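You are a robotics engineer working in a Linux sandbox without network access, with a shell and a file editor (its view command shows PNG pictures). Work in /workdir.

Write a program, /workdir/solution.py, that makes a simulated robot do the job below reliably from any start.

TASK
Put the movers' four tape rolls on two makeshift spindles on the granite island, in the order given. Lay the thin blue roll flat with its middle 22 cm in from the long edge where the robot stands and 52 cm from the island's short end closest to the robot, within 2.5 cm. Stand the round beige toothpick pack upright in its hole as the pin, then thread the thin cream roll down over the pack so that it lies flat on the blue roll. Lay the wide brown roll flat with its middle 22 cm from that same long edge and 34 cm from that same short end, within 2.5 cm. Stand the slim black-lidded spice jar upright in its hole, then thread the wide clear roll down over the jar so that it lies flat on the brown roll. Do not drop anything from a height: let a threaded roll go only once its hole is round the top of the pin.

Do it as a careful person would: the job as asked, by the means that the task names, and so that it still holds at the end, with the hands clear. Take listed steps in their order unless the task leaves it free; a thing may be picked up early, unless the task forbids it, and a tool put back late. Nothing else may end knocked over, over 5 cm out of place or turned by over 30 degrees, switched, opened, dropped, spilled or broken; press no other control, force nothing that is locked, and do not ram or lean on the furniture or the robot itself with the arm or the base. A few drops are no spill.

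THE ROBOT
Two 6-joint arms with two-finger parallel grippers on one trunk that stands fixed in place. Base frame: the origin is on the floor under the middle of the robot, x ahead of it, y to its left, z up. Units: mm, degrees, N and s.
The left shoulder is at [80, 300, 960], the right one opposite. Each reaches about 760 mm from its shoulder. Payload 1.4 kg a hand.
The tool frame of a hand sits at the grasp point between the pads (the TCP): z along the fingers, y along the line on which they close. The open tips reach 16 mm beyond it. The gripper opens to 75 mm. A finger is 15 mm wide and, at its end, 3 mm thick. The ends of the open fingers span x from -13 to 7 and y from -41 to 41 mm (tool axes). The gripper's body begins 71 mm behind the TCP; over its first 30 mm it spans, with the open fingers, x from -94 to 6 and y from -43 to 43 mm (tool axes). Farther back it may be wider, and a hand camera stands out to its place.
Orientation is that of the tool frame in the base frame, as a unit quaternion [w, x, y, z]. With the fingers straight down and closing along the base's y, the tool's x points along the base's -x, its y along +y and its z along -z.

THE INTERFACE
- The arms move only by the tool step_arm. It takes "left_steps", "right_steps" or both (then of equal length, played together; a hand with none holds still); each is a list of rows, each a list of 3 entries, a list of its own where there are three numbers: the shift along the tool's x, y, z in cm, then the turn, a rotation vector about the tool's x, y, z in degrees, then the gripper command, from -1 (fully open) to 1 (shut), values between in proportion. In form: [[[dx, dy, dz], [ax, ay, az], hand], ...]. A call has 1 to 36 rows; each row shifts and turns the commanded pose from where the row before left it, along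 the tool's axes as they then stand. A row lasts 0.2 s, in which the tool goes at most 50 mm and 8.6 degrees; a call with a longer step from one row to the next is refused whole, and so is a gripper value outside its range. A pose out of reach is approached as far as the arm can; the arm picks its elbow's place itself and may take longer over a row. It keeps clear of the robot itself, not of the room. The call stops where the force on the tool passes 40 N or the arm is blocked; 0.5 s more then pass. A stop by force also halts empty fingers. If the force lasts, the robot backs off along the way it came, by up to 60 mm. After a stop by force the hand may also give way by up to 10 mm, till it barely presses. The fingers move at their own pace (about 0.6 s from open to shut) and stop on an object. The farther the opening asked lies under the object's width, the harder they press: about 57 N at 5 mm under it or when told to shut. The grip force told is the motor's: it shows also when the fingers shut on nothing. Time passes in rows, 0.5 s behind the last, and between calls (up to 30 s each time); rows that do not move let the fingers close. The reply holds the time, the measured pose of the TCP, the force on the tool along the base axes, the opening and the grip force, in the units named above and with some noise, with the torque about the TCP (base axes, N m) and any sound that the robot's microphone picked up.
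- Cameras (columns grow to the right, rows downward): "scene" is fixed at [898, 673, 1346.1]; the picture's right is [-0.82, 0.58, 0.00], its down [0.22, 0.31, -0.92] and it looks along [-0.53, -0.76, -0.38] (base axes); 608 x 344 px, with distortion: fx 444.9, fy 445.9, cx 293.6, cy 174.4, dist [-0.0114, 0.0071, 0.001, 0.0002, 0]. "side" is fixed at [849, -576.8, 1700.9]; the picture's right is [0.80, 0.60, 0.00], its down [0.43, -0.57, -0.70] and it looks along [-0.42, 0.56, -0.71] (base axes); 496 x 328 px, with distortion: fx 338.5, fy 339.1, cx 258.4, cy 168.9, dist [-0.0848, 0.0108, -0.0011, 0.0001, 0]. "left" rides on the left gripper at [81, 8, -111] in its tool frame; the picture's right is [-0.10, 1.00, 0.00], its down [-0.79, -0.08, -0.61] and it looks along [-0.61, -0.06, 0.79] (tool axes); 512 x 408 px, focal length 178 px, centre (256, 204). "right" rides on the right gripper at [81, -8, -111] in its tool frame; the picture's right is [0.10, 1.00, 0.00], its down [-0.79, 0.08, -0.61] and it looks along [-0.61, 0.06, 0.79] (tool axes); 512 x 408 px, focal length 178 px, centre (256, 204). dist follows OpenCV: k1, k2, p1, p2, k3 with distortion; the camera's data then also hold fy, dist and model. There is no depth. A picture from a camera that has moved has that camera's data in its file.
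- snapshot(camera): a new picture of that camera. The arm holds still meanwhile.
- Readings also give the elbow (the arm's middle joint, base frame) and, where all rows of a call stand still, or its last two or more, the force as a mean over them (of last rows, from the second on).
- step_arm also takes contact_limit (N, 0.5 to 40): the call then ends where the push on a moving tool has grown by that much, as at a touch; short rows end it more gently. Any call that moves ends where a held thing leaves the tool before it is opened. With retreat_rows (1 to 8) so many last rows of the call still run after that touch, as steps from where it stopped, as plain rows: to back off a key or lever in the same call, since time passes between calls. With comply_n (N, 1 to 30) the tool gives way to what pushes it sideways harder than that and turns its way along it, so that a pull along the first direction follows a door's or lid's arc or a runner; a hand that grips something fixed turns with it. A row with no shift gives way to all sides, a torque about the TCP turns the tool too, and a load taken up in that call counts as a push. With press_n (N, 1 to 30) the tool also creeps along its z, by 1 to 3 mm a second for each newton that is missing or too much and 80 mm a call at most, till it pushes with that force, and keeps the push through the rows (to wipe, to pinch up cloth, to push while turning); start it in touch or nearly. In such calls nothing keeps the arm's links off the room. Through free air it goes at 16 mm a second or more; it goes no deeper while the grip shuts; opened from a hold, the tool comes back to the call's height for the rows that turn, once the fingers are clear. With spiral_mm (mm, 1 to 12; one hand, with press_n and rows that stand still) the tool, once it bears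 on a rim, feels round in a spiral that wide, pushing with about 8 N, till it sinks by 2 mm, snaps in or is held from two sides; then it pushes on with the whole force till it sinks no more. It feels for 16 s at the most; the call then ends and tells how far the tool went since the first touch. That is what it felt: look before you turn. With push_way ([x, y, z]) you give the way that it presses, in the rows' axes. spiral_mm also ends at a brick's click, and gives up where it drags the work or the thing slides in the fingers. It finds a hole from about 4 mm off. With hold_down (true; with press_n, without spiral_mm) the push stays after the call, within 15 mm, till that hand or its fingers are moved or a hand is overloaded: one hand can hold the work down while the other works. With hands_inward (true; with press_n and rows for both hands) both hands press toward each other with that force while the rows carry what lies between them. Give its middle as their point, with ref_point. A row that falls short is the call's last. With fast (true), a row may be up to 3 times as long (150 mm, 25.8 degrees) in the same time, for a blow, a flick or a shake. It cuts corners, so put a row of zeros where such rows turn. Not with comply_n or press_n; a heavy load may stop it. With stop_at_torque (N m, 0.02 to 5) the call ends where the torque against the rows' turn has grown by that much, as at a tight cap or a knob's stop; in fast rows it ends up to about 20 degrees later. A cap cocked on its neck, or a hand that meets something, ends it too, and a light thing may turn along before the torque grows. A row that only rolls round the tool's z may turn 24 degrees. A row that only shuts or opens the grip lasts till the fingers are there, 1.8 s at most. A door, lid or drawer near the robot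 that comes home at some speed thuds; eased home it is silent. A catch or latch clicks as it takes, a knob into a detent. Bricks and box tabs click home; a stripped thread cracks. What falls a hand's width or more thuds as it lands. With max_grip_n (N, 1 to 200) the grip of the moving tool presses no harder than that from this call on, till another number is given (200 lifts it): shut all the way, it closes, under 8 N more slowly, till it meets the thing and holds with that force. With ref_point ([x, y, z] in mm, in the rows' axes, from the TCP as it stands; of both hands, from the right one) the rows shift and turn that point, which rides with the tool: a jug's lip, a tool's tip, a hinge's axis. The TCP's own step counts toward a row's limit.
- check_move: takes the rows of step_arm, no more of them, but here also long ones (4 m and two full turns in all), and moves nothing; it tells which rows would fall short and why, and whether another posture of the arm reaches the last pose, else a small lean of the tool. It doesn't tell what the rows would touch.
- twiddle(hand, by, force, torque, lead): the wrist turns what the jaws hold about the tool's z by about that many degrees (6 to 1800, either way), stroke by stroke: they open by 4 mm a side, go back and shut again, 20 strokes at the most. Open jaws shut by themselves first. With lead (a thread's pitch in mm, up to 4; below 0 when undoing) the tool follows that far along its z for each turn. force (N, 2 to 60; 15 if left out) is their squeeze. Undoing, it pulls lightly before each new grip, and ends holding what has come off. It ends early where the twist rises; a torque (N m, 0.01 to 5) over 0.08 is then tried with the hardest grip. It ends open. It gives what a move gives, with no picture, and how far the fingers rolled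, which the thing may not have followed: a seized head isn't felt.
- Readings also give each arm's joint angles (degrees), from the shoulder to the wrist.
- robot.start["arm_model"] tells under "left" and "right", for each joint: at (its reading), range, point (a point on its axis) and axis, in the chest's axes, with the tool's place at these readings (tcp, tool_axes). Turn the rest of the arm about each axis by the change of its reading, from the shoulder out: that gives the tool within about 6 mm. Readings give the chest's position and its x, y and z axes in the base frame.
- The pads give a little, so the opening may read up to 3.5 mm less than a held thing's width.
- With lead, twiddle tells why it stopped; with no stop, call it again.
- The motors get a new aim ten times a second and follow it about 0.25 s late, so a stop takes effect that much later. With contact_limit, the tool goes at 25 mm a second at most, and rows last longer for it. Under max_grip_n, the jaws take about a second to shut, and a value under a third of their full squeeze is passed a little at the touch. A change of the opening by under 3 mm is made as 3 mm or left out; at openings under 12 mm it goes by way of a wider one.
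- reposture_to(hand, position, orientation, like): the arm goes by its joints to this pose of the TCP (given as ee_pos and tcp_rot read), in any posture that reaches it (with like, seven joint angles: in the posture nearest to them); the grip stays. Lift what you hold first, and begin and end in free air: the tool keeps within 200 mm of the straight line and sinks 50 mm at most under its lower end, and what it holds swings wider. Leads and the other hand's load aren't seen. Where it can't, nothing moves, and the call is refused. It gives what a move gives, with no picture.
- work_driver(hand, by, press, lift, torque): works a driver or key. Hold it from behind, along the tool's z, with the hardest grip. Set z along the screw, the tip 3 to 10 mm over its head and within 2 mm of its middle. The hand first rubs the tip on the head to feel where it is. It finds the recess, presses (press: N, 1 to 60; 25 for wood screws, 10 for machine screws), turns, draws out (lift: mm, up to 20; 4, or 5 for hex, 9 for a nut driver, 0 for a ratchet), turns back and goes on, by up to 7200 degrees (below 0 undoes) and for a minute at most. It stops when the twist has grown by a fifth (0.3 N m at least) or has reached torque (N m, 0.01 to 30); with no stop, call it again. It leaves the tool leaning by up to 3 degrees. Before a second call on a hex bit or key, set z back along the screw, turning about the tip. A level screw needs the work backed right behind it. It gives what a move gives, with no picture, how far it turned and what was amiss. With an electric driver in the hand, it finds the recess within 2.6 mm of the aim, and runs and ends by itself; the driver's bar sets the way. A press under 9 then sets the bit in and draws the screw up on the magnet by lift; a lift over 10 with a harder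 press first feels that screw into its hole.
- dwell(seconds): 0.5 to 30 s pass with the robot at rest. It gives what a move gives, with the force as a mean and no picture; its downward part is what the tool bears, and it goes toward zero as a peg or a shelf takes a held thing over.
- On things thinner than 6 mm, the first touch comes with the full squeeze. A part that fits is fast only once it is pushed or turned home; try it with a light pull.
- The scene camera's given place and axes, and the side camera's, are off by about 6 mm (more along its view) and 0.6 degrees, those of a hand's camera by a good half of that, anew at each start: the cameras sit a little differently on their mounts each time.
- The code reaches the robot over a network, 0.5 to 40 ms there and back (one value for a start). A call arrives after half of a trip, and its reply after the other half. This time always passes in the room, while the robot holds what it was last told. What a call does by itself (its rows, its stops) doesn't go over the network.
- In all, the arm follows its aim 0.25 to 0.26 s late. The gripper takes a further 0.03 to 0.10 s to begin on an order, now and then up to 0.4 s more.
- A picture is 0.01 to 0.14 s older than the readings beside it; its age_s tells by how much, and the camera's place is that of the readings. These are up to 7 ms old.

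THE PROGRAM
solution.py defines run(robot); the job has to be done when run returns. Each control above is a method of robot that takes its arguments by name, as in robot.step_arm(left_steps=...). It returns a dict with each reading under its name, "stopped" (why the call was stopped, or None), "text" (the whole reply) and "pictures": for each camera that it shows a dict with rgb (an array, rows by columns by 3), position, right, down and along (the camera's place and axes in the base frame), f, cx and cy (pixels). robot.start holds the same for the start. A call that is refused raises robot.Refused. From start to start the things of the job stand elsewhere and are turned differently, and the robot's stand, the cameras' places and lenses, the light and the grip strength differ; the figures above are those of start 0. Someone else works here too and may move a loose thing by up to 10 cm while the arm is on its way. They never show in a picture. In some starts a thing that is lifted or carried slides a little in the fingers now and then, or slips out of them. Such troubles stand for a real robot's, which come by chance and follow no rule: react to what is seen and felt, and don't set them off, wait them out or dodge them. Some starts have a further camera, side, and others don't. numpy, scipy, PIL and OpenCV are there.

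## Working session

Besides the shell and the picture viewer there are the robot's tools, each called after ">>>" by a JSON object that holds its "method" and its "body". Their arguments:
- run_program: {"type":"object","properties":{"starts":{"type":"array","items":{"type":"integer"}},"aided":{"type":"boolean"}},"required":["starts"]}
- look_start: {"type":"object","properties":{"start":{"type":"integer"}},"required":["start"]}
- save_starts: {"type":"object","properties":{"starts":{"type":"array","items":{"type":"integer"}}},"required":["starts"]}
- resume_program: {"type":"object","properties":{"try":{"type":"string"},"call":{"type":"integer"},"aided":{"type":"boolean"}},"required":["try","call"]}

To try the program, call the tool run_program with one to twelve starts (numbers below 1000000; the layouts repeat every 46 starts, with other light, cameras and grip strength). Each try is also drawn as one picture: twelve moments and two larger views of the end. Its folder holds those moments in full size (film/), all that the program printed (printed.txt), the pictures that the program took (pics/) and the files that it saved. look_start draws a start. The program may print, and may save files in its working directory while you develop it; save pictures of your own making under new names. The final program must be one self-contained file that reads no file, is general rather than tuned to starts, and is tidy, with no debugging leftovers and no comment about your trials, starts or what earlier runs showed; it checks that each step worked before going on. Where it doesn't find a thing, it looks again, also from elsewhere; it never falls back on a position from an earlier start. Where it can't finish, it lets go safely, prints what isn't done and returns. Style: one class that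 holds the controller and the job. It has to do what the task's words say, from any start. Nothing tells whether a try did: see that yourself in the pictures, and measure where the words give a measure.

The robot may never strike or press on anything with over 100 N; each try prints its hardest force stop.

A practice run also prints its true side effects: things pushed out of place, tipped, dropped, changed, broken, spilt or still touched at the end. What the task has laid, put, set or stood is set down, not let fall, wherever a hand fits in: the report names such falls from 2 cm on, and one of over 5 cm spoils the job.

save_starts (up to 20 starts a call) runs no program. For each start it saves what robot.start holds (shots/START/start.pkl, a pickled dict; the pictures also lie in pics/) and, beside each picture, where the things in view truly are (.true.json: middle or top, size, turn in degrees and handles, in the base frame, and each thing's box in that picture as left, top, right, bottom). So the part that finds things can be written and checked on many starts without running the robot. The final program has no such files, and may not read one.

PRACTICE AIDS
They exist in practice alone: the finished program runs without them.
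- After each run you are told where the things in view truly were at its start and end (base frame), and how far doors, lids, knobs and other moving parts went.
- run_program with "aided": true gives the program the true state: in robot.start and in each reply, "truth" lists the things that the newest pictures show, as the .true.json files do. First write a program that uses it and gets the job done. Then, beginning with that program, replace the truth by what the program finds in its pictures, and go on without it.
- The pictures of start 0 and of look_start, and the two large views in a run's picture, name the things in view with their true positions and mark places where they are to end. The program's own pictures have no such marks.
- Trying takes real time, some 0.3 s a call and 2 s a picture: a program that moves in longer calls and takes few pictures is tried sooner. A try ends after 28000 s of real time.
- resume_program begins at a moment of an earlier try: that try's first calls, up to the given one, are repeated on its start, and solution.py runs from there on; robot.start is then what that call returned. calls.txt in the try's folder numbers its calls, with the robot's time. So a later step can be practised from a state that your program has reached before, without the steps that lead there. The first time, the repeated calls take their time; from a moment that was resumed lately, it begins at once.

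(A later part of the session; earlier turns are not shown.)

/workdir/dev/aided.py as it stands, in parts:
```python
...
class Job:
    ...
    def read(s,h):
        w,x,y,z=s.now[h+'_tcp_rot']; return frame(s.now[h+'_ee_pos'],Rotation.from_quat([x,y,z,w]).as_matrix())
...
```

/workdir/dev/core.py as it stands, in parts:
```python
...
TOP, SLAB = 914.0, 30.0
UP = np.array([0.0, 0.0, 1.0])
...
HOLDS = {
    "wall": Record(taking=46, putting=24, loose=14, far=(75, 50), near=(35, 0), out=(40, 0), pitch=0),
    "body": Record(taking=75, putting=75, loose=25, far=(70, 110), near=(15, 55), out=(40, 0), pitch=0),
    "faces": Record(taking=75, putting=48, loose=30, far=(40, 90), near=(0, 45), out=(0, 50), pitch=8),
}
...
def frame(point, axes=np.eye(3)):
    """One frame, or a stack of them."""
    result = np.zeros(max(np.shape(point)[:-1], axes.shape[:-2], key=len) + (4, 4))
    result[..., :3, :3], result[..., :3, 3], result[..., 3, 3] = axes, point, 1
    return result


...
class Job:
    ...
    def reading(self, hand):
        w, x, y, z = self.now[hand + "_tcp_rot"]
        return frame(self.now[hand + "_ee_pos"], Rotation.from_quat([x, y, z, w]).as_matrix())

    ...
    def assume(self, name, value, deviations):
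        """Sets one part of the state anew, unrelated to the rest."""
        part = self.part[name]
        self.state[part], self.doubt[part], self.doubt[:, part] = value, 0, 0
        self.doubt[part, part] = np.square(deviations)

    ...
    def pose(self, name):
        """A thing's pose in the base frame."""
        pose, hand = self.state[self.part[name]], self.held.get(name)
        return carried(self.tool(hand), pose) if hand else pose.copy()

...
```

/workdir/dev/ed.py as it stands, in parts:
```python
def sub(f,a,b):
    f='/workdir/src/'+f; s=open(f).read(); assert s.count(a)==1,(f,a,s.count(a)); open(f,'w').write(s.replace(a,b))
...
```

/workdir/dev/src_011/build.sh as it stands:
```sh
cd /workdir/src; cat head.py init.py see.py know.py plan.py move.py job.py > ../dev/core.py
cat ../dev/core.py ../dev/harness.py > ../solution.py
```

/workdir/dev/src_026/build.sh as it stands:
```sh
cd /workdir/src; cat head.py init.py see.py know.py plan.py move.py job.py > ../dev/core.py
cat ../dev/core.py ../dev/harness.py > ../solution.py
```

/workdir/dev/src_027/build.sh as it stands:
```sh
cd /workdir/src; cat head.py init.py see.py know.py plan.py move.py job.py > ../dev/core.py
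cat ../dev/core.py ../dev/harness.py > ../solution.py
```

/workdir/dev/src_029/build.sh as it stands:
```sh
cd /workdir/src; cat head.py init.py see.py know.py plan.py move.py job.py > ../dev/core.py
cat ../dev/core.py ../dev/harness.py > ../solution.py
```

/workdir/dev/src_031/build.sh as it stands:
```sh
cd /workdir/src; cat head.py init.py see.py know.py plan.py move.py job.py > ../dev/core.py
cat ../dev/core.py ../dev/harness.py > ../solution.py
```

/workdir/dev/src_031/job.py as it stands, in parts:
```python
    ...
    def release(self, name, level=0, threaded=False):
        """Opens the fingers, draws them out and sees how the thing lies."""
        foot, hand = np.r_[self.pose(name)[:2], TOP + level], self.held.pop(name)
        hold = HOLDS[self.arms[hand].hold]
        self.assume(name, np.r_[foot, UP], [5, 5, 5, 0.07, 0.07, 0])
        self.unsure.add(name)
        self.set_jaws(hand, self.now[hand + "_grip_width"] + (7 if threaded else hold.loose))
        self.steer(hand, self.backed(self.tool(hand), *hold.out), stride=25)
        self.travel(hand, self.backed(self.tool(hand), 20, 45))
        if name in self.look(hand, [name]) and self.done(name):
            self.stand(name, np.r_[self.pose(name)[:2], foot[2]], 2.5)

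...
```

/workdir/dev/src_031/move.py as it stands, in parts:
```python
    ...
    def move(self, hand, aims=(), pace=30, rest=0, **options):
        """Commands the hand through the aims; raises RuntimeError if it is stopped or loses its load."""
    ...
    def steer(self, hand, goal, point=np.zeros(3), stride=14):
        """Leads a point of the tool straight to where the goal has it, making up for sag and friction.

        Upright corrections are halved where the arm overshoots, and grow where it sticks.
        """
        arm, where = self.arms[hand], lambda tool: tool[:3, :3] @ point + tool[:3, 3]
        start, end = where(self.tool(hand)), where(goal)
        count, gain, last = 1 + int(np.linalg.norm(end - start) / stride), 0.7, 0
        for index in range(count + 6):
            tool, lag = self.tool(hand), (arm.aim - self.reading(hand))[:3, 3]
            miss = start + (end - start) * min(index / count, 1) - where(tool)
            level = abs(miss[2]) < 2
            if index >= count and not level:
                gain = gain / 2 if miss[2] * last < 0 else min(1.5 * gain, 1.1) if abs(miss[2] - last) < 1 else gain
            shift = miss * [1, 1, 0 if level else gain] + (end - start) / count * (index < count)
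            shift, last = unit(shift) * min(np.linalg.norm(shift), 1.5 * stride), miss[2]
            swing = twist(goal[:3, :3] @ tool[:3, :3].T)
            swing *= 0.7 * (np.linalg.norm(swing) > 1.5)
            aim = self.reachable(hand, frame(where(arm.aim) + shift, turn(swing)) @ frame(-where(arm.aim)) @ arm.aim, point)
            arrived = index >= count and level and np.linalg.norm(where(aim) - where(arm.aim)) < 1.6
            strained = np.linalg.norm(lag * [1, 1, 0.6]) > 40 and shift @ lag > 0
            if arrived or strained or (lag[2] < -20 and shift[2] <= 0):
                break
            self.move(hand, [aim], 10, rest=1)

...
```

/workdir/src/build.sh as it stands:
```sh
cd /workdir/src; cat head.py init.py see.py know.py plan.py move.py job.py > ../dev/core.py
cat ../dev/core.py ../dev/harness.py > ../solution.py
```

```bash
cd /workdir; grep -n "PICK clear right" -A48 runs/033_start24/notes.txt | cut -c1-230 | head -70
```

```text
67:PICK clear right cost 66 tilt 82 off [-37.3 -40.2  26.2] at [412.8  79.5 961. ] to [ 735.  -212.5  940. ] faces aside True t=135.8 call 135
68-  #28 look right pick:1099 H[  8.9  -5.5 -28.9  -6.5   5.6   0.6] clear[ 1.1 -1.8  1. ]t0 | clear:0.48/0.20/-1! brown:0.00/0.08/-1! blue- pack- cream- jar- clear:0.88/0.74/13 brown:0.58/0.76/2 blue- pack- cream- jar-
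69-  steer 2 miss[-0.6  0.2 -0.3] ang 0.2 lag[ 1.5 -2.3 -3.6] F[-0.9, 0.7, 2.3] w74.7
70-  #29 look right pick:1105 H[ 14.9  -6.2 -29.6  -6.7   3.8  -0.1] clear[ 0.8 -2.1  1.1]t0 | clear:0.84/0.59/5 brown:0.56/0.75/0 blue- pack- cream- jar-
71-  steer 6 miss[-0.5  0.8 -1.9] ang 0.9 lag[0.6 1.1 0.6] F[-0.1, 0.7, -0.3] w74.7
72-  #30 look right close_in:1083 H[ 20.6  -9.  -30.5  -6.7   1.2  -0.7] clear[ 0.8 -2.4  1. ]t0 | clear:0.81/0.65/6 brown:0.48/0.66/1 blue- pack- cream- jar-
73-  steer 3 miss[ 0.6 -0.   1.4] ang 1.4 lag[-0.3  0.8  5.2] F[0.8, 0.0, -3.0] w74.7
74-  #31 look right close_in:1083 H[ 20.   -8.6 -30.4  -6.6   1.3  -0.8] clear[ 0.8 -2.5  1.1]t0 | clear:0.82/0.72/1 brown:0.50/0.72/0 blue- pack- cream- jar-
75-  CLOSE past 16.1 plan 26.2 82.0 true 76.7 81.5
76-  jaws 0 49.5 55.7
77-  steer 3 miss[-1.3 -0.1 -1.1] ang 1.2 lag[ 2.   0.5 28.8] F[-0.1, -0.5, -4.3] w49.5
78-  #32 look right carry:1142 H[ 18.4  -8.9 -30.5  -6.5   1.3  -0.4] clear[-0.5 -3.4  2.9]t2 | clear:0.78/0.60/0 brown:0.69/0.49/2 blue- pack- cream- jar-
79-Setback (none) hooking ('pack',)
80-  #33 look right <genexpr>:1167<<genexpr>:1168 H[ 14.   -1.4 -26.7  -5.5   1.6   2.8] pack[ 4.6 -2.8  0.8]t0 clear[ 1.5 -1.5  1.8]t13 | clear:0.76/0.55/0 blue:0.65/0.73/10 pack:0.42/0.52/7 brown- cream- jar-
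81-  steer 2 miss[-0.6  0.8  1.1] ang 1.6 lag[ 0.8 -1.5 14.3] F[0.8, 0.6, 0.5] w49.5
82-  #34 look right lower:1173<hook:1128 H[ 15.2  -0.4 -28.   -5.4   1.6   3.1] clear[ 1.  -1.2  0.9]t9 | clear:0.77/0.54/0 pack:0.47/0.66/5 blue- brown- cream- jar-
83-  steer 1 miss[ 0.6  0.2 -1.6] ang 0.8 lag[ 0.3 -1.4 16.3] F[0.9, -0.3, -0.3] w49.5
84-  #35 look right lower:1173<hook:1128 H[ 15.5  -0.2 -28.9  -5.3   1.7   3.3] clear[ 1.2 -0.5 -0. ]t8 | clear:0.74/0.55/0 pack:0.45/0.66/2 blue- brown- cream- jar-
85-  steer 7 miss[-0.2 -0.7 -0.5] ang 0.8 lag[ 1.4 -0.7 15.6] F[0.1, 0.6, 0.1] w49.5
86-  #36 look right lower:1181<hook:1128 H[ 14.7  -0.1 -28.1  -5.3   1.7   3.3] clear[ 1.1 -1.8  0.2]t8 | clear:0.74/0.55/2 blue- pack- jar- brown- cream-
87-  steer 5 miss[ 0.7  0.4 -1. ] ang 1.3 lag[ 2.8 -2.3 39. ] F[1.0, 0.0, -3.5] w49.5
88-  steer 8 miss[-0.6 -0.7  1.9] ang 1.2 lag[ 0.6 -2.5 27.7] F[3.3, 0.7, -1.9] w49.5
89-  steer 4 miss[0.7 0.2 0.7] ang 0.5 lag[ 5.   0.  22.7] F[-5.1, 0.5, -0.4] w49.5
90-  steer 9 miss[-0.7 -0.5  0.9] ang 0.4 lag[-1.4 -0.1 28.2] F[4.3, -0.6, -1.0] w49.5
91-  #37 look right hook:1135<hook:1356 H[ 13.5   0.1 -28.8  -4.8   1.7   3.5] pack[ 2.  -2.   0.6]t0 clear[-1.   1.1  0.3]t8 | clear:0.76/0.52/1 pack:0.39/0.47/2 blue- brown- cream- jar-
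92-  #38 look right <genexpr>:1167<<genexpr>:1168 H[ 14.7  -8.6 -27.5  -6.1   2.8   1.5] brown[-0.4  2.1 -0.2]t0 clear[-1.4 -0.9  0.5]t16 | clear:0.82/0.67/1 brown:0.61/0.58/20 blue- pack- cream- jar-
93-  steer 3 miss[-1.2 -0.  -0.4] ang 0.4 lag[ 0.9  1.1 12.5] F[1.4, -0.4, -0.2] w49.5
94-  #39 look right lower:1173<put:1189 H[ 14.7  -9.9 -24.9  -5.7   2.6   0.5] clear[-1.7 -2.3  5.5]t10 | clear:0.82/0.61/1 brown:0.56/0.51/6 blue- pack- cream- jar-
95-  steer 8 miss[-0.2  1.3  4.2] ang 1.8 lag[ -1.8  -4.7 -19.2] F[0.7, 1.5, 2.2] w49.5
96-  #40 look right lower:1181<put:1189 H[ 15.6 -10.6 -22.7  -5.7   2.5   0.5] clear[-1.4 -2.   5.3]t8 | clear:0.81/0.59/1 brown:0.50/0.43/3 blue- pack- cream- jar-
97-  steer 1 miss[0.5 1.8 5.9] ang 1.9 lag[ -2.5  -5.6 -24.1] F[1.6, 1.2, 2.4] w49.2
98-  #41 look right lower:1181<put:1189 H[ 16.2 -11.2 -22.1  -5.6   2.6   0.5] clear[-1.  -0.9  5.5]t8 | clear:0.79/0.62/2 brown:0.49/0.43/2 blue- pack- cream- jar-
99-  steer 0 miss[2.4 2.  6.6] ang 1.9 lag[ -2.5  -5.6 -24.1] F[0.9, 0.8, 2.1] w49.2
100-  #42 look right lower:1181<put:1189 H[ 16.2 -11.5 -21.8  -5.4   2.7   0.5] clear[-0.5 -0.5  5.7]t8 | clear:0.82/0.60/1 brown:0.52/0.42/1 blue- pack- cream- jar-
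101-  RELEASE clear [-331.1   39.5   12.9] tilt 5.9
102-  REPLY 234 {'stopped': None, 'clock': 236.4, 'right hand out of reach, approached as far as the arm can': "row 1 (row 1: the arm can't take that pose from this posture; short by 0.0 mm and 5.0 degrees)"}
103-  jaws 79 75.0 0.1
104-  steer 0 miss[29.9 40.1  0. ] ang 0.0 lag[ -3.2  -5.  -23.5] F[0.7, -0.4, 0.2] w75.0
105-  resync
106-  #43 look right release:1201<release:1310 H[ 14.4 -11.6 -22.6  -5.7   2.4   0.3] clear[ 17.7  25.8 -10. ]t15 | clear:0.81/0.58/48! brown:0.50/0.68/3 blue- pack- cream- jar- clear?:0.39/0.21/-1!
107-  LIES clear [-331.1   39.5    0. ] False
108-  REPLY 239 {'stopped': None, 'clock': 244.0, 'heard': 'thud, thud'}
109-  #44 look scene survey:1052 H[ 4.7  2.9 -0.1  0.4 -0.1  0.2] brown[ 37.6 265.7 883.8]t90 | clear:0.00/0.07/-1! cream:0.75/0.71/1 brown:0.75/0.75/3 blue:0.59/0.60/3 jar:0.65/0.68/0 pack:0.51/0.66/2 long edge:0.77/0.89/0 short 
110-  #45 look side survey:1052 H[ 5.7 -8.2  5.3  0.2  0.2 -0.1] brown[ 37.9 265.6 883.8]t90 | cream:0.82/0.66/0 blue:0.65/0.60/0 clear:0.14/0.22/-1! brown:0.68/0.63/1 pack:0.46/0.46/1 jar:0.50/0.59/0 long edge:0.86/0.83/0 short e
111-  #46 look left survey:1052 H[-5.5  4.   6.8 -3.6 -0.8  1.2] brown[ 37.8 264.4 883.8]t90 | clear:0.13/0.25/-1! brown:0.57/0.63/5 cream:0.57/0.58/7 blue:0.17/0.47/-1! pack:0.08/0.53/-1! jar- long edge:0.81/0.92/0 short end:0.73
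112-  #47 look right survey:1052 H[  3.7  -0.3 -14.7  -3.1   4.3   1. ] brown[ 38.4 264.  883.7]t90 | cream:0.81/0.66/16 clear:0.16/0.41/-1! blue:0.52/0.72/8 brown:0.65/0.76/2 pack:0.47/0.55/2 jar- long edge:0.85/0.95/0 short end:
113-  #48 look left survey:1052 H[-2.6 -1.7  9.5 -2.  -4.   0.6] | clear:0.03/0.12/-1! blue:0.66/0.63/5 brown:0.49/0.59/3 cream:0.74/0.65/1 jar:0.56/0.70/1 pack:0.39/0.50/2 long edge:0.64/0.88/1 short end:0.77/0.83/0
114-  #49 look right survey:1052 H[  1.5 -10.3 -10.    1.7   5.6  -1. ] | clear:0.17/0.30/-1! blue:0.17/0.14/-1! cream:0.00/0.11/-1! brown-0.01/0.08/-1! pack:0.32/0.27/-1! jar:0.02/0.17/-1! clear:0.20/0.36/-1! blue:0.70/0.65/4 cre
115-  #50 look left survey:1052 H[-4.   2.8  4.3 -3.4 -0.9  1.8] | jar:0.53/0.71/2 clear- blue- brown- pack- cream- long edge- short end:0.80/0.92/5
```

```bash
cd /workdir; grep -n "does not go down" -B16 -A16 runs/033_start33/notes.txt | cut -c1-230
```

```text
71-  steer 5 miss[ 0.3 -0.2  0.6] ang 0.7 lag[-1.6  1.3  9.5] F[-0.1, 0.3, -2.8] w74.5
72-  #31 look right close_in:1083 H[-5.6 -7.   6.3 -1.1 -0.   0.9] clear[ 4.2 -0.9  2.1]t0 | clear:0.83/0.58/0 brown:0.60/0.66/1 jar- cream- pack- blue-
73-  CLOSE past 15.3 plan 26.2 82.0 true 76.7 81.6
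74-  jaws 0 49.0 53.8
75-  steer 4 miss[ 0.7  0.7 -1.5] ang 0.3 lag[-1.6  2.4 38.1] F[2.0, 1.3, -4.6] w49.0
76-  #32 look right carry:1142 H[-5.2 -6.2  4.9 -0.2 -0.1  1.3] clear[6.3 2.  3.5]t1 | clear:0.79/0.57/0 brown:0.75/0.62/5 jar- cream- pack- blue-
77-Setback (none) hooking ('pack',)
78-  #33 look right <genexpr>:1167<<genexpr>:1168 H[-2.  -4.4  5.   0.3 -0.1  1.9] pack[ 5.2 -3.3  1. ]t0 clear[7.8 1.1 1.1]t11 | clear:0.71/0.46/2 blue:0.70/0.83/1 pack:0.39/0.40/1 brown- jar- cream-
79-  steer 3 miss[0.8 0.2 0.3] ang 1.3 lag[ 3.3  3.7 16.2] F[0.3, 0.3, 1.1] w49.0
80-  #34 look right lower:1173<hook:1128 H[-1.5 -5.4  4.2  0.3 -0.1  1.9] clear[7.7 1.7 0.4]t11 | clear:0.73/0.43/0 pack:0.45/0.69/1 blue- jar- brown- cream-
81-  steer 6 miss[ 4.1  1.3 43. ] ang 2.8 lag[ -3.1   1.8 -30.2] F[-4.1, -2.1, 1.5] w49.0
82-  #35 look right lower:1181<hook:1128 H[-1.  -5.1  4.8  0.3 -0.   1.9] clear[ 8.9  2.6 -0.4]t8 | clear:0.73/0.47/0 pack:0.49/0.61/0 jar- blue- brown- cream-
83-  steer 0 miss[ 4.6  1.8 43.7] ang 2.9 lag[ -3.1   1.8 -30.2] F[-5.0, -1.4, 2.5] w49.0
84-  #36 look right lower:1181<hook:1128 H[-1.2 -5.1  6.3 -0.   0.   1.7] clear[8.7 2.7 0.9]t9 | clear:0.73/0.47/0 pack:0.47/0.51/3 jar- blue- brown- cream-
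85-  steer 0 miss[ 4.2  1.8 45. ] ang 2.6 lag[ -3.1   1.8 -30.2] F[-4.4, -0.8, 2.1] w49.0
86-  #37 look right lower:1181<hook:1128 H[-1.4 -5.1  7.3 -0.3  0.1  1.4] clear[8.5 2.7 1.5]t9 | clear:0.74/0.51/0 pack:0.48/0.54/3 jar- blue- brown- cream-
87:Setback: the clear does not go down
88-  steer 5 miss[ 1.1  0.3 -0.3] ang 0.8 lag[-1.5  2.9 41.8] F[0.0, -0.3, -4.5] w49.0
89-  #38 look right recover:1215 H[ 1.1 -5.2  8.1  1.  -1.3  1.1] pack[13.2  2.6  1. ]t0 clear[9.7 3.2 7.1]t9 | clear:0.71/0.44/0 blue:0.65/0.80/1 pack:0.44/0.49/19 jar- brown- cream-
90-  resync
91-  #39 look right <genexpr>:1167<<genexpr>:1168 H[-2.5 -4.   3.6  0.9 -1.3  1.5] pack[13.   2.5  1. ]t0 brown[ 5.7  0.3 -0.2]t0 clear[6.3 2.1 3.3]t15 | clear:0.80/0.54/4 brown:0.71/0.73/3 jar- cream- pack- blue-
92-  steer 3 miss[ 0.  -0.8 -1.1] ang 0.6 lag[ 4.1  2.  14.2] F[-0.8, -0.5, -0.9] w49.0
93-  #40 look right lower:1173<put:1189 H[-4.3 -3.8  3.1  1.1 -1.3  1.4] pack[13.   2.5  1. ]t0 clear[ 6.9 -0.3  4.3]t10 | clear:0.72/0.48/2 brown:0.64/0.60/2 jar- cream- pack- blue-
94-  steer 8 miss[0.8 1.4 4.7] ang 1.7 lag[ -0.8  -2.9 -17.3] F[-0.3, -1.6, 1.7] w49.0
95-  #41 look right lower:1181<put:1189 H[-3.7 -5.2  5.   1.  -1.1  1.3] pack[13.   2.5  1. ]t0 clear[5.4 0.1 5.6]t10 | clear:0.71/0.43/0 brown:0.63/0.52/4 jar- cream- pack- blue-
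96-  steer 1 miss[ 1.3 -0.3  6.2] ang 1.9 lag[ -1.6  -2.1 -22.4] F[-3.2, -4.6, 1.9] w49.0
97-  #42 look right lower:1181<put:1189 H[-3.2 -5.6  5.   1.2 -1.1  1.3] pack[13.   2.5  1. ]t0 clear[ 5.4 -0.2  5.4]t9 | clear:0.72/0.44/0 brown:0.61/0.61/1 jar- cream- pack- blue-
98-  steer 0 miss[ 1.8 -1.   6.6] ang 1.9 lag[ -1.6  -2.1 -22.4] F[-3.6, -4.8, 0.4] w49.0
99-  #43 look right lower:1181<put:1189 H[-3.  -5.8  4.8  1.3 -1.   1.4] pack[13.   2.5  1. ]t0 clear[ 5.2 -0.6  5.5]t9 | clear:0.70/0.50/0 brown:0.59/0.61/1 jar- cream- pack- blue-
100-  RELEASE clear [-207.8   77.    12.6] tilt 5.9
101-  jaws 79 74.8 0.1
102-  steer 5 miss[ 0.2  0.1 -0.4] ang 0.8 lag[-0.1  0.8  8.7] F[-0.1, -0.2, -2.4] w74.8
103-  #44 look right release:1201<release:1310 H[-2.1 -4.   4.2  0.9 -0.3  1.8] pack[13.3  2.8  1. ]t0 clear[ 8.1  3.2 -0.5]t0 | clear:0.84/0.63/2 brown:0.49/0.70/1 blue- jar:0.55/0.75/1 cream- pack-
```

```bash
cd /workdir/src; export OMP_NUM_THREADS=1; PYTHONPATH=../dev python - <<'E'
from ed import *
sub('move.py','''            level = abs(miss[2]) < 2
''','''            bearing = lag[2] < -20
            level = abs(miss[2]) < 2 or (bearing and miss[2] < 0)
''')
sub('move.py','''            if arrived or strained or (lag[2] < -20 and shift[2] <= 0):
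''','''            if arrived or strained or (bearing and end[2] < start[2] - 2):
''')
sub('job.py','''        """Opens the fingers, draws them out and sees how the thing lies."""
        foot, hand = np.r_[self.pose(name)[:2], TOP + level], self.held.pop(name)
        hold = HOLDS[self.arms[hand].hold]
        self.assume(name, np.r_[foot, UP], [5, 5, 5, 0.07, 0.07, 0])
        self.unsure.add(name)
''','''        """Stops pressing down, opens the fingers, draws them out and sees how the thing lies."""
        hand = self.held[name]
        arm, foot = self.arms[hand], np.r_[self.pose(name)[:2], TOP + level]
        pressing = (self.reading(hand) - arm.aim)[2, 3]
        if pressing > 12:
            self.move(hand, [frame((pressing - 5) * UP) @ arm.aim], 10)
        del self.held[name]
        self.assume(name, np.r_[foot, UP], [5, 5, 5, 0.07, 0.07, 0])
        self.unsure.add(name)
        hold = HOLDS[arm.hold]
''')
E
grep -n "def release" -A20 job.py; cd ..; for f in runs/0{27,28,29,30,32,33}_*/notes.txt; do awk -v f=$f '/faces aside/{h=1} h&&/steer/{l=$0} h&&/RELEASE/{r=$0; getline a; if (a ~ /REPLY/) getline a; getline b; print substr(f,6,12), substr(l,1,75), "|", substr(b,1,60); h=0}' $f; done
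```

```text
178:    def release(self, name, level=0, threaded=False):
179-        """Stops pressing down, opens the fingers, draws them out and sees how the thing lies."""
180-        hand = self.held[name]
181-        arm, foot = self.arms[hand], np.r_[self.pose(name)[:2], TOP + level]
182-        pressing = (self.reading(hand) - arm.aim)[2, 3]
183-        if pressing > 12:
184-            self.move(hand, [frame((pressing - 5) * UP) @ arm.aim], 10)
185-        del self.held[name]
186-        self.assume(name, np.r_[foot, UP], [5, 5, 5, 0.07, 0.07, 0])
187-        self.unsure.add(name)
188-        hold = HOLDS[arm.hold]
189-        self.set_jaws(hand, self.now[hand + "_grip_width"] + (7 if threaded else hold.loose))
190-        self.steer(hand, self.backed(self.tool(hand), *hold.out), stride=25)
191-        self.travel(hand, self.backed(self.tool(hand), 20, 45))
192-        if name in self.look(hand, [name]) and self.done(name):
193-            self.stand(name, np.r_[self.pose(name)[:2], foot[2]], 2.5)
194-
195-    def recover(self):
196-        """Gets the hands clear after a setback, and sets a held thing aside."""
197-        for hand, arm in self.arms.items():
198-            if not arm.parked:
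027_start15/   steer 8 miss[ 2.1 -1.3  5.2] ang 1.8 lag[ -3.6   1.5 -19.8] F[-2.9, 2.2,  |   steer 5 miss[ 0.5 -0.3 -0.2] ang 1.2 lag[1.6 0.9 9.7] F[0.
027_start15/   steer 8 miss[ 0.4 -1.2  4.5] ang 1.8 lag[  0.1   1.5 -11. ] F[0.0, -0.3,  |   steer 5 miss[ 0.1 -0.6 -0.9] ang 0.7 lag[-0.9 -1.  10.3] F
027_start7/n   steer 8 miss[ 0.5 -0.2  2.9] ang 1.5 lag[-0.5 -0.1  0.8] F[1.6, -1.1, 0.9 |   steer 3 miss[-0.4  0.2 -0.9] ang 0.3 lag[-0.5 -0.6  5.8] F
027_start7/n   steer 8 miss[ 1.  -1.2  2.7] ang 1.3 lag[ 0.1  2.7 -3. ] F[1.4, -0.5, 1.2 |   steer 2 miss[ 0.9  0.7 -1. ] ang 0.8 lag[-2.   0.1  3. ] F
028_start15/   steer 0 miss[ 1.4 -1.4  7.2] ang 1.3 lag[ -2.1   1.9 -22.2] F[-4.3, 2.6,  |   steer 5 miss[-0.2  0.4 -0.7] ang 0.4 lag[0.1 0.6 8.6] F[-1
028_start7/n   steer 8 miss[ 2.  -0.1  3.4] ang 1.9 lag[-2.2 -1.4 -6.5] F[-1.2, 0.2, 0.1 |   steer 2 miss[-0.1 -0.5 -1.5] ang 0.6 lag[-1.7  1.3  3.1] F
029_start15/   steer 8 miss[ 0.2 -0.5  1.8] ang 1.4 lag[ 3.7 -0.4 -1.7] F[-3.1, 3.3, -0. |   steer 3 miss[-0.4  0.5 -1.9] ang 1.3 lag[ 0.2 -0.   6.3] F
029_start53/   steer 2 miss[ 0.2 -0.7  1.7] ang 0.9 lag[ 4.4 -1.  11.5] F[0.4, 0.6, 0.9] |   steer 4 miss[-1.2  0.6  0.1] ang 0.9 lag[-0.1 -0.2 -0.9] F
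029_start61/   steer 4 miss[ 0.1 -0.8  2. ] ang 1.0 lag[3.4 0.2 9.3] F[0.9, -1.0, 1.3] w |   steer 2 miss[1.  0.1 0.6] ang 1.1 lag[-1.   3.1  6.7] F[3.
030_start155   steer 2 miss[0.2 0.3 1.3] ang 0.6 lag[ 3.4 -2.3 13.4] F[1.2, -0.3, 0.2] w |   steer 6 miss[-0.9  0.3  1. ] ang 0.5 lag[ 2.1 -1.2 -1.8] F
032_start17/   steer 2 miss[0.2 0.5 0.6] ang 0.9 lag[ 2.2 -1.5 13.6] F[0.7, 0.1, 0.3] w4 |   steer 7 miss[-1.  1. -1.] ang 0.8 lag[ 1.1 -0.3 -2.1] F[-3
033_start18/   steer 0 miss[1.9 0.3 9.1] ang 2.8 lag[ -2.7  -2.3 -24.9] F[-3.6, -4.0, 3. |   steer 4 miss[-1.3 -0.9 -1.1] ang 0.6 lag[ 0.7 -3.8  4.5] F
033_start24/   steer 0 miss[2.4 2.  6.6] ang 1.9 lag[ -2.5  -5.6 -24.1] F[0.9, 0.8, 2.1] |   steer 0 miss[29.9 40.1  0. ] ang 0.0 lag[ -3.2  -5.  -23.5
033_start33/   steer 0 miss[ 1.8 -1.   6.6] ang 1.9 lag[ -1.6  -2.1 -22.4] F[-3.6, -4.8, |   steer 5 miss[ 0.2  0.1 -0.4] ang 0.8 lag[-0.1  0.8  8.7] F
```

```bash
cd /workdir/src; sh build.sh; python -c "import ast;ast.parse(open('/workdir/solution.py').read())"
```

```text
(no output)
```

>>> {"method": "run_program", "body": {"starts": [99,107,109,145,153,231,232,233,234,235], "aided": true}}

```text
start 99: the program ran to its end; ended at 488 s after 483 calls; force stops 0; side effects: none; picture: runs/034_start99/film.png
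truly, at the start (base frame, mm): masking tape roll middle [502.0, -157.0, 926.0], turned 6.0 degrees; near corner of the island top [540.0, 0.0, 914.0], turned -90.0 degrees; toothpick pack middle [700.0, -116.0, 947.0], turned -90.0 degrees; masking tape roll middle [614.0, -304.0, 926.0], turned -146.0 degrees; packing tape roll middle [598.0, 192.0, 938.0], turned -91.0 degrees; paprika jar middle [829.0, 267.0, 964.0], turned -116.0 degrees; packing tape roll middle [620.0, 314.0, 938.0], turned -90.0 degrees; cutlery top drawer middle [599.0, 90.0, 769.0], slid to 0.0 (shut 0.0, open 430.0); toddler drawer middle [597.0, -610.0, 768.0], slid to 0.0 (shut 0.0, open 430.0)
truly, at the end (base frame, mm): masking tape roll middle [602.0, -93.0, 926.0], turned 11.0 degrees; near corner of the island top [540.0, 0.0, 914.0], turned -90.0 degrees; toothpick pack middle [603.0, -94.0, 947.0], turned -97.0 degrees; masking tape roll middle [599.0, -92.0, 950.0], turned -121.0 degrees; packing tape roll middle [603.0, 85.0, 938.0], turned -102.0 degrees; paprika jar middle [603.0, 84.0, 964.0], turned -137.0 degrees; packing tape roll middle [601.0, 81.0, 986.0], turned -117.0 degrees; drinking glass middle [720.0, -500.0, 969.0], turned -90.0 degrees
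truly, parts that move: cutlery top drawer slides from 0 (shut) to 430 (open) mm: 0 at the start, 0 to 0 on the way, 0 at the end; toddler drawer slides from 0 (shut) to 430 (open) mm: 0 at the start, 0 to 0 on the way, 0 at the end; cutlery second drawer slides from 0 (shut) to 430 (open) mm: 0 at the start, 0 to 0 on the way, 0 at the end; wipes tub lid turns from 0 (shut) to 110 (open) degrees: -0 at the start, -0 to -0 on the way, -0 at the end
Setback: the blue is not where it was
PICK clear left cost 66 
  REPLY 238 {'stopped': None, 'clock': 239.4, 'left hand out of reach, approached as far as the arm can': "row 1 (row 1: the arm can't take that pose from this posture; short by 0.0 mm and 4.0 degrees)"}
PICK clear left cost 39 
PICK clear left cost 39 
  REPLY 469 {'stopped': None, 'clock': 473.4, 'left hand out of reach, approached as far as the arm can': "row 1 (row 1: the arm can't take that pose from this posture; short by 0.0 mm and 4.0 degrees)"}
Both spindles are done.
VERDICT mask(2,-3,12) mask(-1,-2,36) toot(3,-4,33) pack(3,-5,24) pack(1,-9,72) papr(3,-6,50)

start 107: the program ran to its end; ended at 565 s after 562 calls; force stops 0; side effects: none; picture: runs/034_start107/film.png
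truly, at the start (base frame, mm): masking tape roll middle [424.0, -304.0, 926.0], turned -177.0 degrees; near corner of the island top [540.0, -200.0, 914.0], turned -90.0 degrees; toothpick pack middle [700.0, -299.0, 947.0], turned -90.0 degrees; masking tape roll middle [582.0, -420.0, 926.0], turned 114.0 degrees; packing tape roll middle [447.0, 59.0, 938.0], turned -141.0 degrees; paprika jar middle [808.0, 113.0, 964.0], turned 86.0 degrees; packing tape roll middle [620.0, 131.0, 938.0], turned -90.0 degrees
truly, at the end (base frame, mm): masking tape roll middle [603.0, -294.0, 926.0], turned -171.0 degrees; near corner of the island top [540.0, -200.0, 914.0], turned -90.0 degrees; toothpick pack middle [605.0, -298.0, 947.0], turned -91.0 degrees; masking tape roll middle [607.0, -294.0, 950.0], turned 84.0 degrees; packing tape roll middle [604.0, -120.0, 938.0], turned -170.0 degrees; paprika jar middle [609.0, -131.0, 964.0], turned 61.0 degrees; packing tape roll middle [608.0, -128.0, 986.0], turned -120.0 degrees
truly, parts that move: cutlery top drawer slides from 0 (shut) to 430 (open) mm: 0 at the start, 0 to 0 on the way, 0 at the end; cutlery second drawer slides from 0 (shut) to 430 (open) mm: 0 at the start, 0 to 0 on the way, 0 at the end; toddler drawer slides from 0 (shut) to 430 (open) mm: 0 at the start, 0 to 0 on the way, 0 at the end
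PICK clear left cost 110
PICK clear right cost 85
PICK clear left cost 62 
PICK clear right cost 45
Both spindles are done.
VERDICT mask(3,-4,12) mask(7,-4,36) toot(5,-8,33) pack(4,-10,24) pack(8,-18,72) papr(9,-21,50)

start 109: the program ran to its end; ended at 343 s after 353 calls; force stops 0; side effects: none; picture: runs/034_start109/film.png
truly, at the start (base frame, mm): masking tape roll middle [461.0, -135.0, 926.0], turned -74.0 degrees; near corner of the island top [540.0, 0.0, 914.0], turned -90.0 degrees; toothpick pack middle [736.0, -160.0, 947.0], turned -90.0 degrees; masking tape roll middle [601.0, -283.0, 926.0], turned -174.0 degrees; packing tape roll middle [535.0, 116.0, 938.0], turned -61.0 degrees; paprika jar middle [811.0, 259.0, 964.0], turned -90.0 degrees; packing tape roll middle [659.0, 269.0, 938.0], turned 166.0 degrees; cutlery top drawer middle [599.0, 90.0, 769.0], slid to 0.0 (shut 0.0, open 430.0); toddler drawer middle [597.0, -610.0, 768.0], slid to 0.0 (shut 0.0, open 430.0)
truly, at the end (base frame, mm): masking tape roll middle [602.0, -91.0, 926.0], turned -76.0 degrees; near corner of the island top [540.0, 0.0, 914.0], turned -90.0 degrees; toothpick pack middle [604.0, -94.0, 947.0], turned -80.0 degrees; masking tape roll middle [602.0, -90.0, 950.0], turned -157.0 degrees; packing tape roll middle [601.0, 91.0, 938.0], turned -60.0 degrees; paprika jar middle [602.0, 89.0, 964.0], turned -107.0 degrees; packing tape roll middle [600.0, 92.0, 986.0], turned 149.0 degrees; drinking glass middle [720.0, -500.0, 969.0], turned -90.0 degrees
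truly, parts that move: cutlery top drawer slides from 0 (shut) to 430 (open) mm: 0 at the start, 0 to 0 on the way, 0 at the end; toddler drawer slides from 0 (shut) to 430 (open) mm: 0 at the start, 0 to 0 on the way, 0 at the end; cutlery second drawer slides from 0 (shut) to 430 (open) mm: 0 at the start, 0 to 0 on the way, 0 at the end; wipes tub lid turns from 0 (shut) to 110 (open) degrees: -0 at the start, -0 to -0 on the way, -0 at the end
PICK clear left cost 73 
Both spindles are done.
VERDICT mask(2,-1,12) mask(2,0,36) toot(4,-4,33) pack(1,1,24) pack(0,2,72) papr(2,-1,50)

start 145: the program ran to its end; ended at 401 s after 384 calls; force stops 0; side effects: tape roll tipped; tape roll doesn't lie flat; picture: runs/034_start145/film.png
truly, at the start (base frame, mm): masking tape roll middle [502.0, -157.0, 926.0], turned 6.0 degrees; near corner of the island top [540.0, 0.0, 914.0], turned -90.0 degrees; toothpick pack middle [700.0, -116.0, 947.0], turned -90.0 degrees; masking tape roll middle [614.0, -304.0, 926.0], turned -146.0 degrees; packing tape roll middle [598.0, 192.0, 938.0], turned -91.0 degrees; paprika jar middle [829.0, 267.0, 964.0], turned -116.0 degrees; packing tape roll middle [620.0, 314.0, 938.0], turned -90.0 degrees; cutlery top drawer middle [599.0, 90.0, 769.0], slid to 0.0 (shut 0.0, open 430.0); toddler drawer middle [597.0, -610.0, 768.0], slid to 0.0 (shut 0.0, open 430.0)
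truly, at the end (base frame, mm): masking tape roll middle [600.0, -90.0, 926.0], turned 7.0 degrees; near corner of the island top [540.0, 0.0, 914.0], turned -90.0 degrees; toothpick pack middle [603.0, -92.0, 947.0], turned -84.0 degrees; masking tape roll middle [603.0, -89.0, 950.0], turned -123.0 degrees; packing tape roll middle [603.0, 84.0, 938.0], turned -103.0 degrees; paprika jar middle [761.0, 308.0, 964.0], turned -115.0 degrees; packing tape roll middle [537.0, 101.0, 969.0], turned -118.0 degrees; drinking glass middle [720.0, -500.0, 969.0], turned -90.0 degrees
truly, parts that move: cutlery top drawer slides from 0 (shut) to 430 (open) mm: 0 at the start, 0 to 0 on the way, 0 at the end; toddler drawer slides from 0 (shut) to 430 (open) mm: 0 at the start, 0 to 0 on the way, 0 at the end; wipes tub lid turns from 0 (shut) to 110 (open) degrees: -0 at the start, -0 to -0 on the way, -0 at the end; cutlery second drawer slides from 0 (shut) to 430 (open) mm: 0 at the start, 0 to 0 on the way, 0 at the end
  REPLY 186 {'stopped': None, 'clock': 185.1, 'left hand out of reach, approached as far as the arm can': "row 1 (row 1: the arm can't take that pose from this posture; short by 0.0 mm and 3.0 degrees)"}
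PICK clear left cost 86 
  REPLY 236 {'stopped': None, 'clock': 234.5, 'left hand out of reach, approached as far as the arm can': "row 1 (row 1: the arm can't take that pose from this posture; short by 0.0 mm and 4.0 degrees)"}
PICK clear left cost 59 
Stopped: not found: clear
Not done: stand the spice jar in the brown roll; thread the clear roll over the jar
VERDICT mask(0,0,12) mask(3,1,36) toot(3,-2,33) pack(3,-6,24) pack(-63,11,55)t44 papr(161,218,50)

start 153: the program ran to its end; ended at 578 s after 575 calls; force stops 0; side effects: none; picture: runs/034_start153/film.png
truly, at the start (base frame, mm): masking tape roll middle [424.0, -304.0, 926.0], turned -177.0 degrees; near corner of the island top [540.0, -200.0, 914.0], turned -90.0 degrees; toothpick pack middle [700.0, -299.0, 947.0], turned -90.0 degrees; masking tape roll middle [582.0, -420.0, 926.0], turned 114.0 degrees; packing tape roll middle [447.0, 59.0, 938.0], turned -141.0 degrees; paprika jar middle [808.0, 113.0, 964.0], turned 86.0 degrees; packing tape roll middle [620.0, 131.0, 938.0], turned -90.0 degrees
truly, at the end (base frame, mm): masking tape roll middle [603.0, -294.0, 926.0], turned -172.0 degrees; near corner of the island top [540.0, -200.0, 914.0], turned -90.0 degrees; toothpick pack middle [604.0, -295.0, 947.0], turned -91.0 degrees; masking tape roll middle [605.0, -295.0, 950.0], turned 93.0 degrees; packing tape roll middle [603.0, -117.0, 938.0], turned -167.0 degrees; paprika jar middle [610.0, -128.0, 964.0], turned 61.0 degrees; packing tape roll middle [601.0, -126.0, 986.0], turned -121.0 degrees
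truly, parts that move: cutlery top drawer slides from 0 (shut) to 430 (open) mm: 0 at the start, 0 to 0 on the way, 0 at the end; cutlery second drawer slides from 0 (shut) to 430 (open) mm: 0 at the start, 0 to 0 on the way, 0 at the end; toddler drawer slides from 0 (shut) to 430 (open) mm: 0 at the start, 0 to 0 on the way, 0 at the end
PICK clear left cost 111
PICK clear right cost 85
PICK clear left cost 66 
PICK clear right cost 43
Both spindles are done.
VERDICT mask(3,-4,12) mask(5,-5,36) toot(4,-5,33) pack(3,-7,24) pack(1,-16,72) papr(10,-18,50)

start 231: the program ran to its end; ended at 296 s after 300 calls; force stops 0; side effects: none; picture: runs/034_start231/film.png
truly, at the start (base frame, mm): masking tape roll middle [450.0, -153.0, 926.0], turned 84.0 degrees; near corner of the island top [490.0, -50.0, 914.0], turned -90.0 degrees; toothpick pack middle [650.0, -140.0, 947.0], turned -90.0 degrees; masking tape roll middle [497.0, -336.0, 926.0], turned -103.0 degrees; packing tape roll middle [449.0, 118.0, 938.0], turned 111.0 degrees; paprika jar middle [652.0, 149.0, 964.0], turned -172.0 degrees; packing tape roll middle [570.0, 290.0, 938.0], turned -90.0 degrees; cutlery top drawer middle [549.0, 40.0, 769.0], slid to 0.0 (shut 0.0, open 430.0); drinking glass middle [670.0, -550.0, 969.0], turned -90.0 degrees
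truly, at the end (base frame, mm): masking tape roll middle [552.0, -143.0, 926.0], turned 86.0 degrees; near corner of the island top [490.0, -50.0, 914.0], turned -90.0 degrees; toothpick pack middle [554.0, -145.0, 947.0], turned -88.0 degrees; masking tape roll middle [551.0, -141.0, 950.0], turned -80.0 degrees; packing tape roll middle [552.0, 35.0, 938.0], turned 106.0 degrees; paprika jar middle [553.0, 35.0, 964.0], turned 174.0 degrees; packing tape roll middle [554.0, 31.0, 986.0], turned -120.0 degrees; drinking glass middle [670.0, -550.0, 969.0], turned -90.0 degrees
truly, parts that move: cutlery top drawer slides from 0 (shut) to 430 (open) mm: 0 at the start, 0 to 0 on the way, 0 at the end; cutlery second drawer slides from 0 (shut) to 430 (open) mm: 0 at the start, 0 to 0 on the way, 0 at the end
Both spindles are done.
VERDICT mask(2,-3,12) mask(1,-1,36) toot(4,-5,33) pack(2,-5,24) pack(4,-9,72) papr(3,-5,50)

start 232: the program ran to its end; ended at 297 s after 312 calls; force stops 0; side effects: none; picture: runs/034_start232/film.png
truly, at the start (base frame, mm): masking tape roll middle [487.0, -117.0, 926.0], turned -93.0 degrees; near corner of the island top [490.0, 50.0, 914.0], turned -90.0 degrees; toothpick pack middle [698.0, -110.0, 947.0], turned -90.0 degrees; masking tape roll middle [561.0, -250.0, 926.0], turned -73.0 degrees; packing tape roll middle [415.0, 234.0, 938.0], turned 49.0 degrees; paprika jar middle [695.0, 130.0, 964.0], turned 94.0 degrees; packing tape roll middle [588.0, 301.0, 938.0], turned -176.0 degrees; cutlery top drawer middle [549.0, 140.0, 769.0], slid to 0.0 (shut 0.0, open 430.0); toddler drawer middle [547.0, -560.0, 768.0], slid to 0.0 (shut 0.0, open 430.0); drinking glass middle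 [670.0, -450.0, 969.0], turned -90.0 degrees
truly, at the end (base frame, mm): masking tape roll middle [552.0, -43.0, 926.0], turned -86.0 degrees; near corner of the island top [490.0, 50.0, 914.0], turned -90.0 degrees; toothpick pack middle [554.0, -43.0, 947.0], turned -78.0 degrees; masking tape roll middle [552.0, -39.0, 950.0], turned -50.0 degrees; packing tape roll middle [553.0, 135.0, 938.0], turned 47.0 degrees; paprika jar middle [550.0, 136.0, 964.0], turned 110.0 degrees; packing tape roll middle [550.0, 133.0, 986.0], turned 152.0 degrees; drinking glass middle [670.0, -450.0, 969.0], turned -90.0 degrees; drinking glass middle [680.0, -550.0, 969.0], turned -90.0 degrees; toddler drawer middle [547.0, -560.0, 768.0], slid to 0.0 (shut 0.0, open 430.0)
truly, parts that move: cutlery top drawer slides from 0 (shut) to 430 (open) mm: 0 at the start, 0 to 0 on the way, 0 at the end; toddler drawer slides from 0 (shut) to 430 (open) mm: 0 at the start, 0 to 0 on the way, 0 at the end; cutlery second drawer slides from 0 (shut) to 430 (open) mm: 0 at the start, 0 to 0 on the way, 0 at the end; wipes tub lid turns from 0 (shut) to 110 (open) degrees: -0 at the start, -0 to -0 on the way, -0 at the end
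Setback: the blue is not where it was
Both spindles are done.
VERDICT mask(2,-3,12) mask(2,1,36) toot(4,-3,33) pack(3,-5,24) pack(0,-7,72) papr(0,-4,50)

start 233: the program ran to its end; ended at 304 s after 311 calls; force stops 0; side effects: none; picture: runs/034_start233/film.png
truly, at the start (base frame, mm): masking tape roll middle [409.0, -261.0, 926.0], turned -2.0 degrees; near corner of the island top [490.0, -150.0, 914.0], turned -90.0 degrees; toothpick pack middle [650.0, -244.0, 947.0], turned -90.0 degrees; masking tape roll middle [448.0, -385.0, 926.0], turned 78.0 degrees; packing tape roll middle [516.0, 31.0, 938.0], turned -117.0 degrees; paprika jar middle [685.0, 56.0, 964.0], turned -96.0 degrees; packing tape roll middle [570.0, 186.0, 938.0], turned -90.0 degrees
truly, at the end (base frame, mm): masking tape roll middle [553.0, -244.0, 926.0], turned 3.0 degrees; near corner of the island top [490.0, -150.0, 914.0], turned -90.0 degrees; toothpick pack middle [554.0, -247.0, 947.0], turned -69.0 degrees; masking tape roll middle [552.0, -242.0, 950.0], turned 101.0 degrees; packing tape roll middle [551.0, -66.0, 938.0], turned -135.0 degrees; paprika jar middle [551.0, -65.0, 964.0], turned -122.0 degrees; packing tape roll middle [549.0, -66.0, 986.0], turned -138.0 degrees; drinking glass middle [670.0, -650.0, 969.0], turned -90.0 degrees
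truly, parts that move: cutlery top drawer slides from 0 (shut) to 430 (open) mm: 0 at the start, 0 to 0 on the way, 0 at the end; cutlery second drawer slides from 0 (shut) to 430 (open) mm: 0 at the start, 0 to 0 on the way, 0 at the end; wipes tub lid turns from 0 (shut) to 110 (open) degrees: -0 at the start, -0 to -0 on the way, -0 at the end
Setback: the pack is not where it was
Both spindles are done.
VERDICT mask(3,-4,12) mask(2,-2,36) toot(4,-7,33) pack(1,-6,24) pack(-1,-6,72) papr(1,-5,50)

start 234: the program ran to its end; ended at 292 s after 302 calls; force stops 0; side effects: none; picture: runs/034_start234/film.png
truly, at the start (base frame, mm): masking tape roll middle [567.0, -89.0, 926.0], turned 99.0 degrees; near corner of the island top [540.0, 100.0, 914.0], turned -90.0 degrees; toothpick pack middle [700.0, -117.0, 947.0], turned -90.0 degrees; masking tape roll middle [620.0, -227.0, 926.0], turned -90.0 degrees; packing tape roll middle [482.0, 207.0, 938.0], turned 91.0 degrees; paprika jar middle [714.0, 109.0, 964.0], turned -24.0 degrees; packing tape roll middle [626.0, 341.0, 938.0], turned 80.0 degrees; cutlery top drawer middle [599.0, 190.0, 769.0], slid to 0.0 (shut 0.0, open 430.0); toddler drawer middle [597.0, -510.0, 768.0], slid to 0.0 (shut 0.0, open 430.0); drinking glass middle [720.0, -400.0, 969.0], turned -90.0 degrees
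truly, at the end (base frame, mm): masking tape roll middle [603.0, 8.0, 926.0], turned 108.0 degrees; near corner of the island top [540.0, 100.0, 914.0], turned -90.0 degrees; toothpick pack middle [607.0, 7.0, 947.0], turned -79.0 degrees; masking tape roll middle [605.0, 10.0, 950.0], turned -65.0 degrees; packing tape roll middle [602.0, 186.0, 938.0], turned 95.0 degrees; paprika jar middle [604.0, 189.0, 964.0], turned -39.0 degrees; packing tape roll middle [604.0, 185.0, 986.0], turned 82.0 degrees; drinking glass middle [720.0, -400.0, 969.0], turned -90.0 degrees; drinking glass middle [730.0, -500.0, 969.0], turned -90.0 degrees; toddler drawer middle [597.0, -510.0, 768.0], slid to 0.0 (shut 0.0, open 430.0)
truly, parts that move: cutlery top drawer slides from 0 (shut) to 430 (open) mm: 0 at the start, 0 to 0 on the way, 0 at the end; toddler drawer slides from 0 (shut) to 430 (open) mm: 0 at the start, 0 to 0 on the way, 0 at the end; cutlery second drawer slides from 0 (shut) to 430 (open) mm: 0 at the start, 0 to 0 on the way, 0 at the end; wipes tub lid turns from 0 (shut) to 110 (open) degrees: -0 at the start, -0 to -0 on the way, -0 at the end
Both spindles are done.
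VERDICT mask(3,-2,12) mask(5,0,36) toot(7,-3,33) pack(2,-4,24) pack(4,-5,72) papr(4,-1,50)

start 235: the program ran to its end; ended at 297 s after 308 calls; force stops 0; side effects: none; picture: runs/034_start235/film.png
truly, at the start (base frame, mm): masking tape roll middle [394.0, -169.0, 926.0], turned -6.0 degrees; near corner of the island top [490.0, 50.0, 914.0], turned -90.0 degrees; toothpick pack middle [650.0, -139.0, 947.0], turned -90.0 degrees; masking tape roll middle [570.0, -249.0, 926.0], turned -90.0 degrees; packing tape roll middle [457.0, 105.0, 938.0], turned -12.0 degrees; paprika jar middle [687.0, 125.0, 964.0], turned 23.0 degrees; packing tape roll middle [604.0, 306.0, 938.0], turned -34.0 degrees; cutlery top drawer middle [549.0, 140.0, 769.0], slid to 0.0 (shut 0.0, open 430.0); toddler drawer middle [547.0, -560.0, 768.0], slid to 0.0 (shut 0.0, open 430.0); drinking glass middle [670.0, -450.0, 969.0], turned -90.0 degrees
truly, at the end (base frame, mm): masking tape roll middle [551.0, -41.0, 926.0], turned 5.0 degrees; near corner of the island top [490.0, 50.0, 914.0], turned -90.0 degrees; toothpick pack middle [556.0, -43.0, 947.0], turned -78.0 degrees; masking tape roll middle [553.0, -38.0, 950.0], turned -69.0 degrees; packing tape roll middle [553.0, 137.0, 938.0], turned -3.0 degrees; paprika jar middle [553.0, 137.0, 964.0], turned 40.0 degrees; packing tape roll middle [553.0, 134.0, 986.0], turned -63.0 degrees; drinking glass middle [670.0, -450.0, 969.0], turned -90.0 degrees; drinking glass middle [680.0, -550.0, 969.0], turned -90.0 degrees; toddler drawer middle [547.0, -560.0, 768.0], slid to 0.0 (shut 0.0, open 430.0)
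truly, parts that move: cutlery top drawer slides from 0 (shut) to 430 (open) mm: 0 at the start, 0 to 0 on the way, 0 at the end; toddler drawer slides from 0 (shut) to 430 (open) mm: 0 at the start, 0 to 0 on the way, 0 at the end; cutlery second drawer slides from 0 (shut) to 430 (open) mm: 0 at the start, 0 to 0 on the way, 0 at the end; wipes tub lid turns from 0 (shut) to 110 (open) degrees: -0 at the start, -0 to -0 on the way, -0 at the end
Both spindles are done.
VERDICT mask(1,-1,12) mask(3,2,36) toot(6,-3,33) pack(3,-3,24) pack(3,-6,72) papr(3,-3,50)
```

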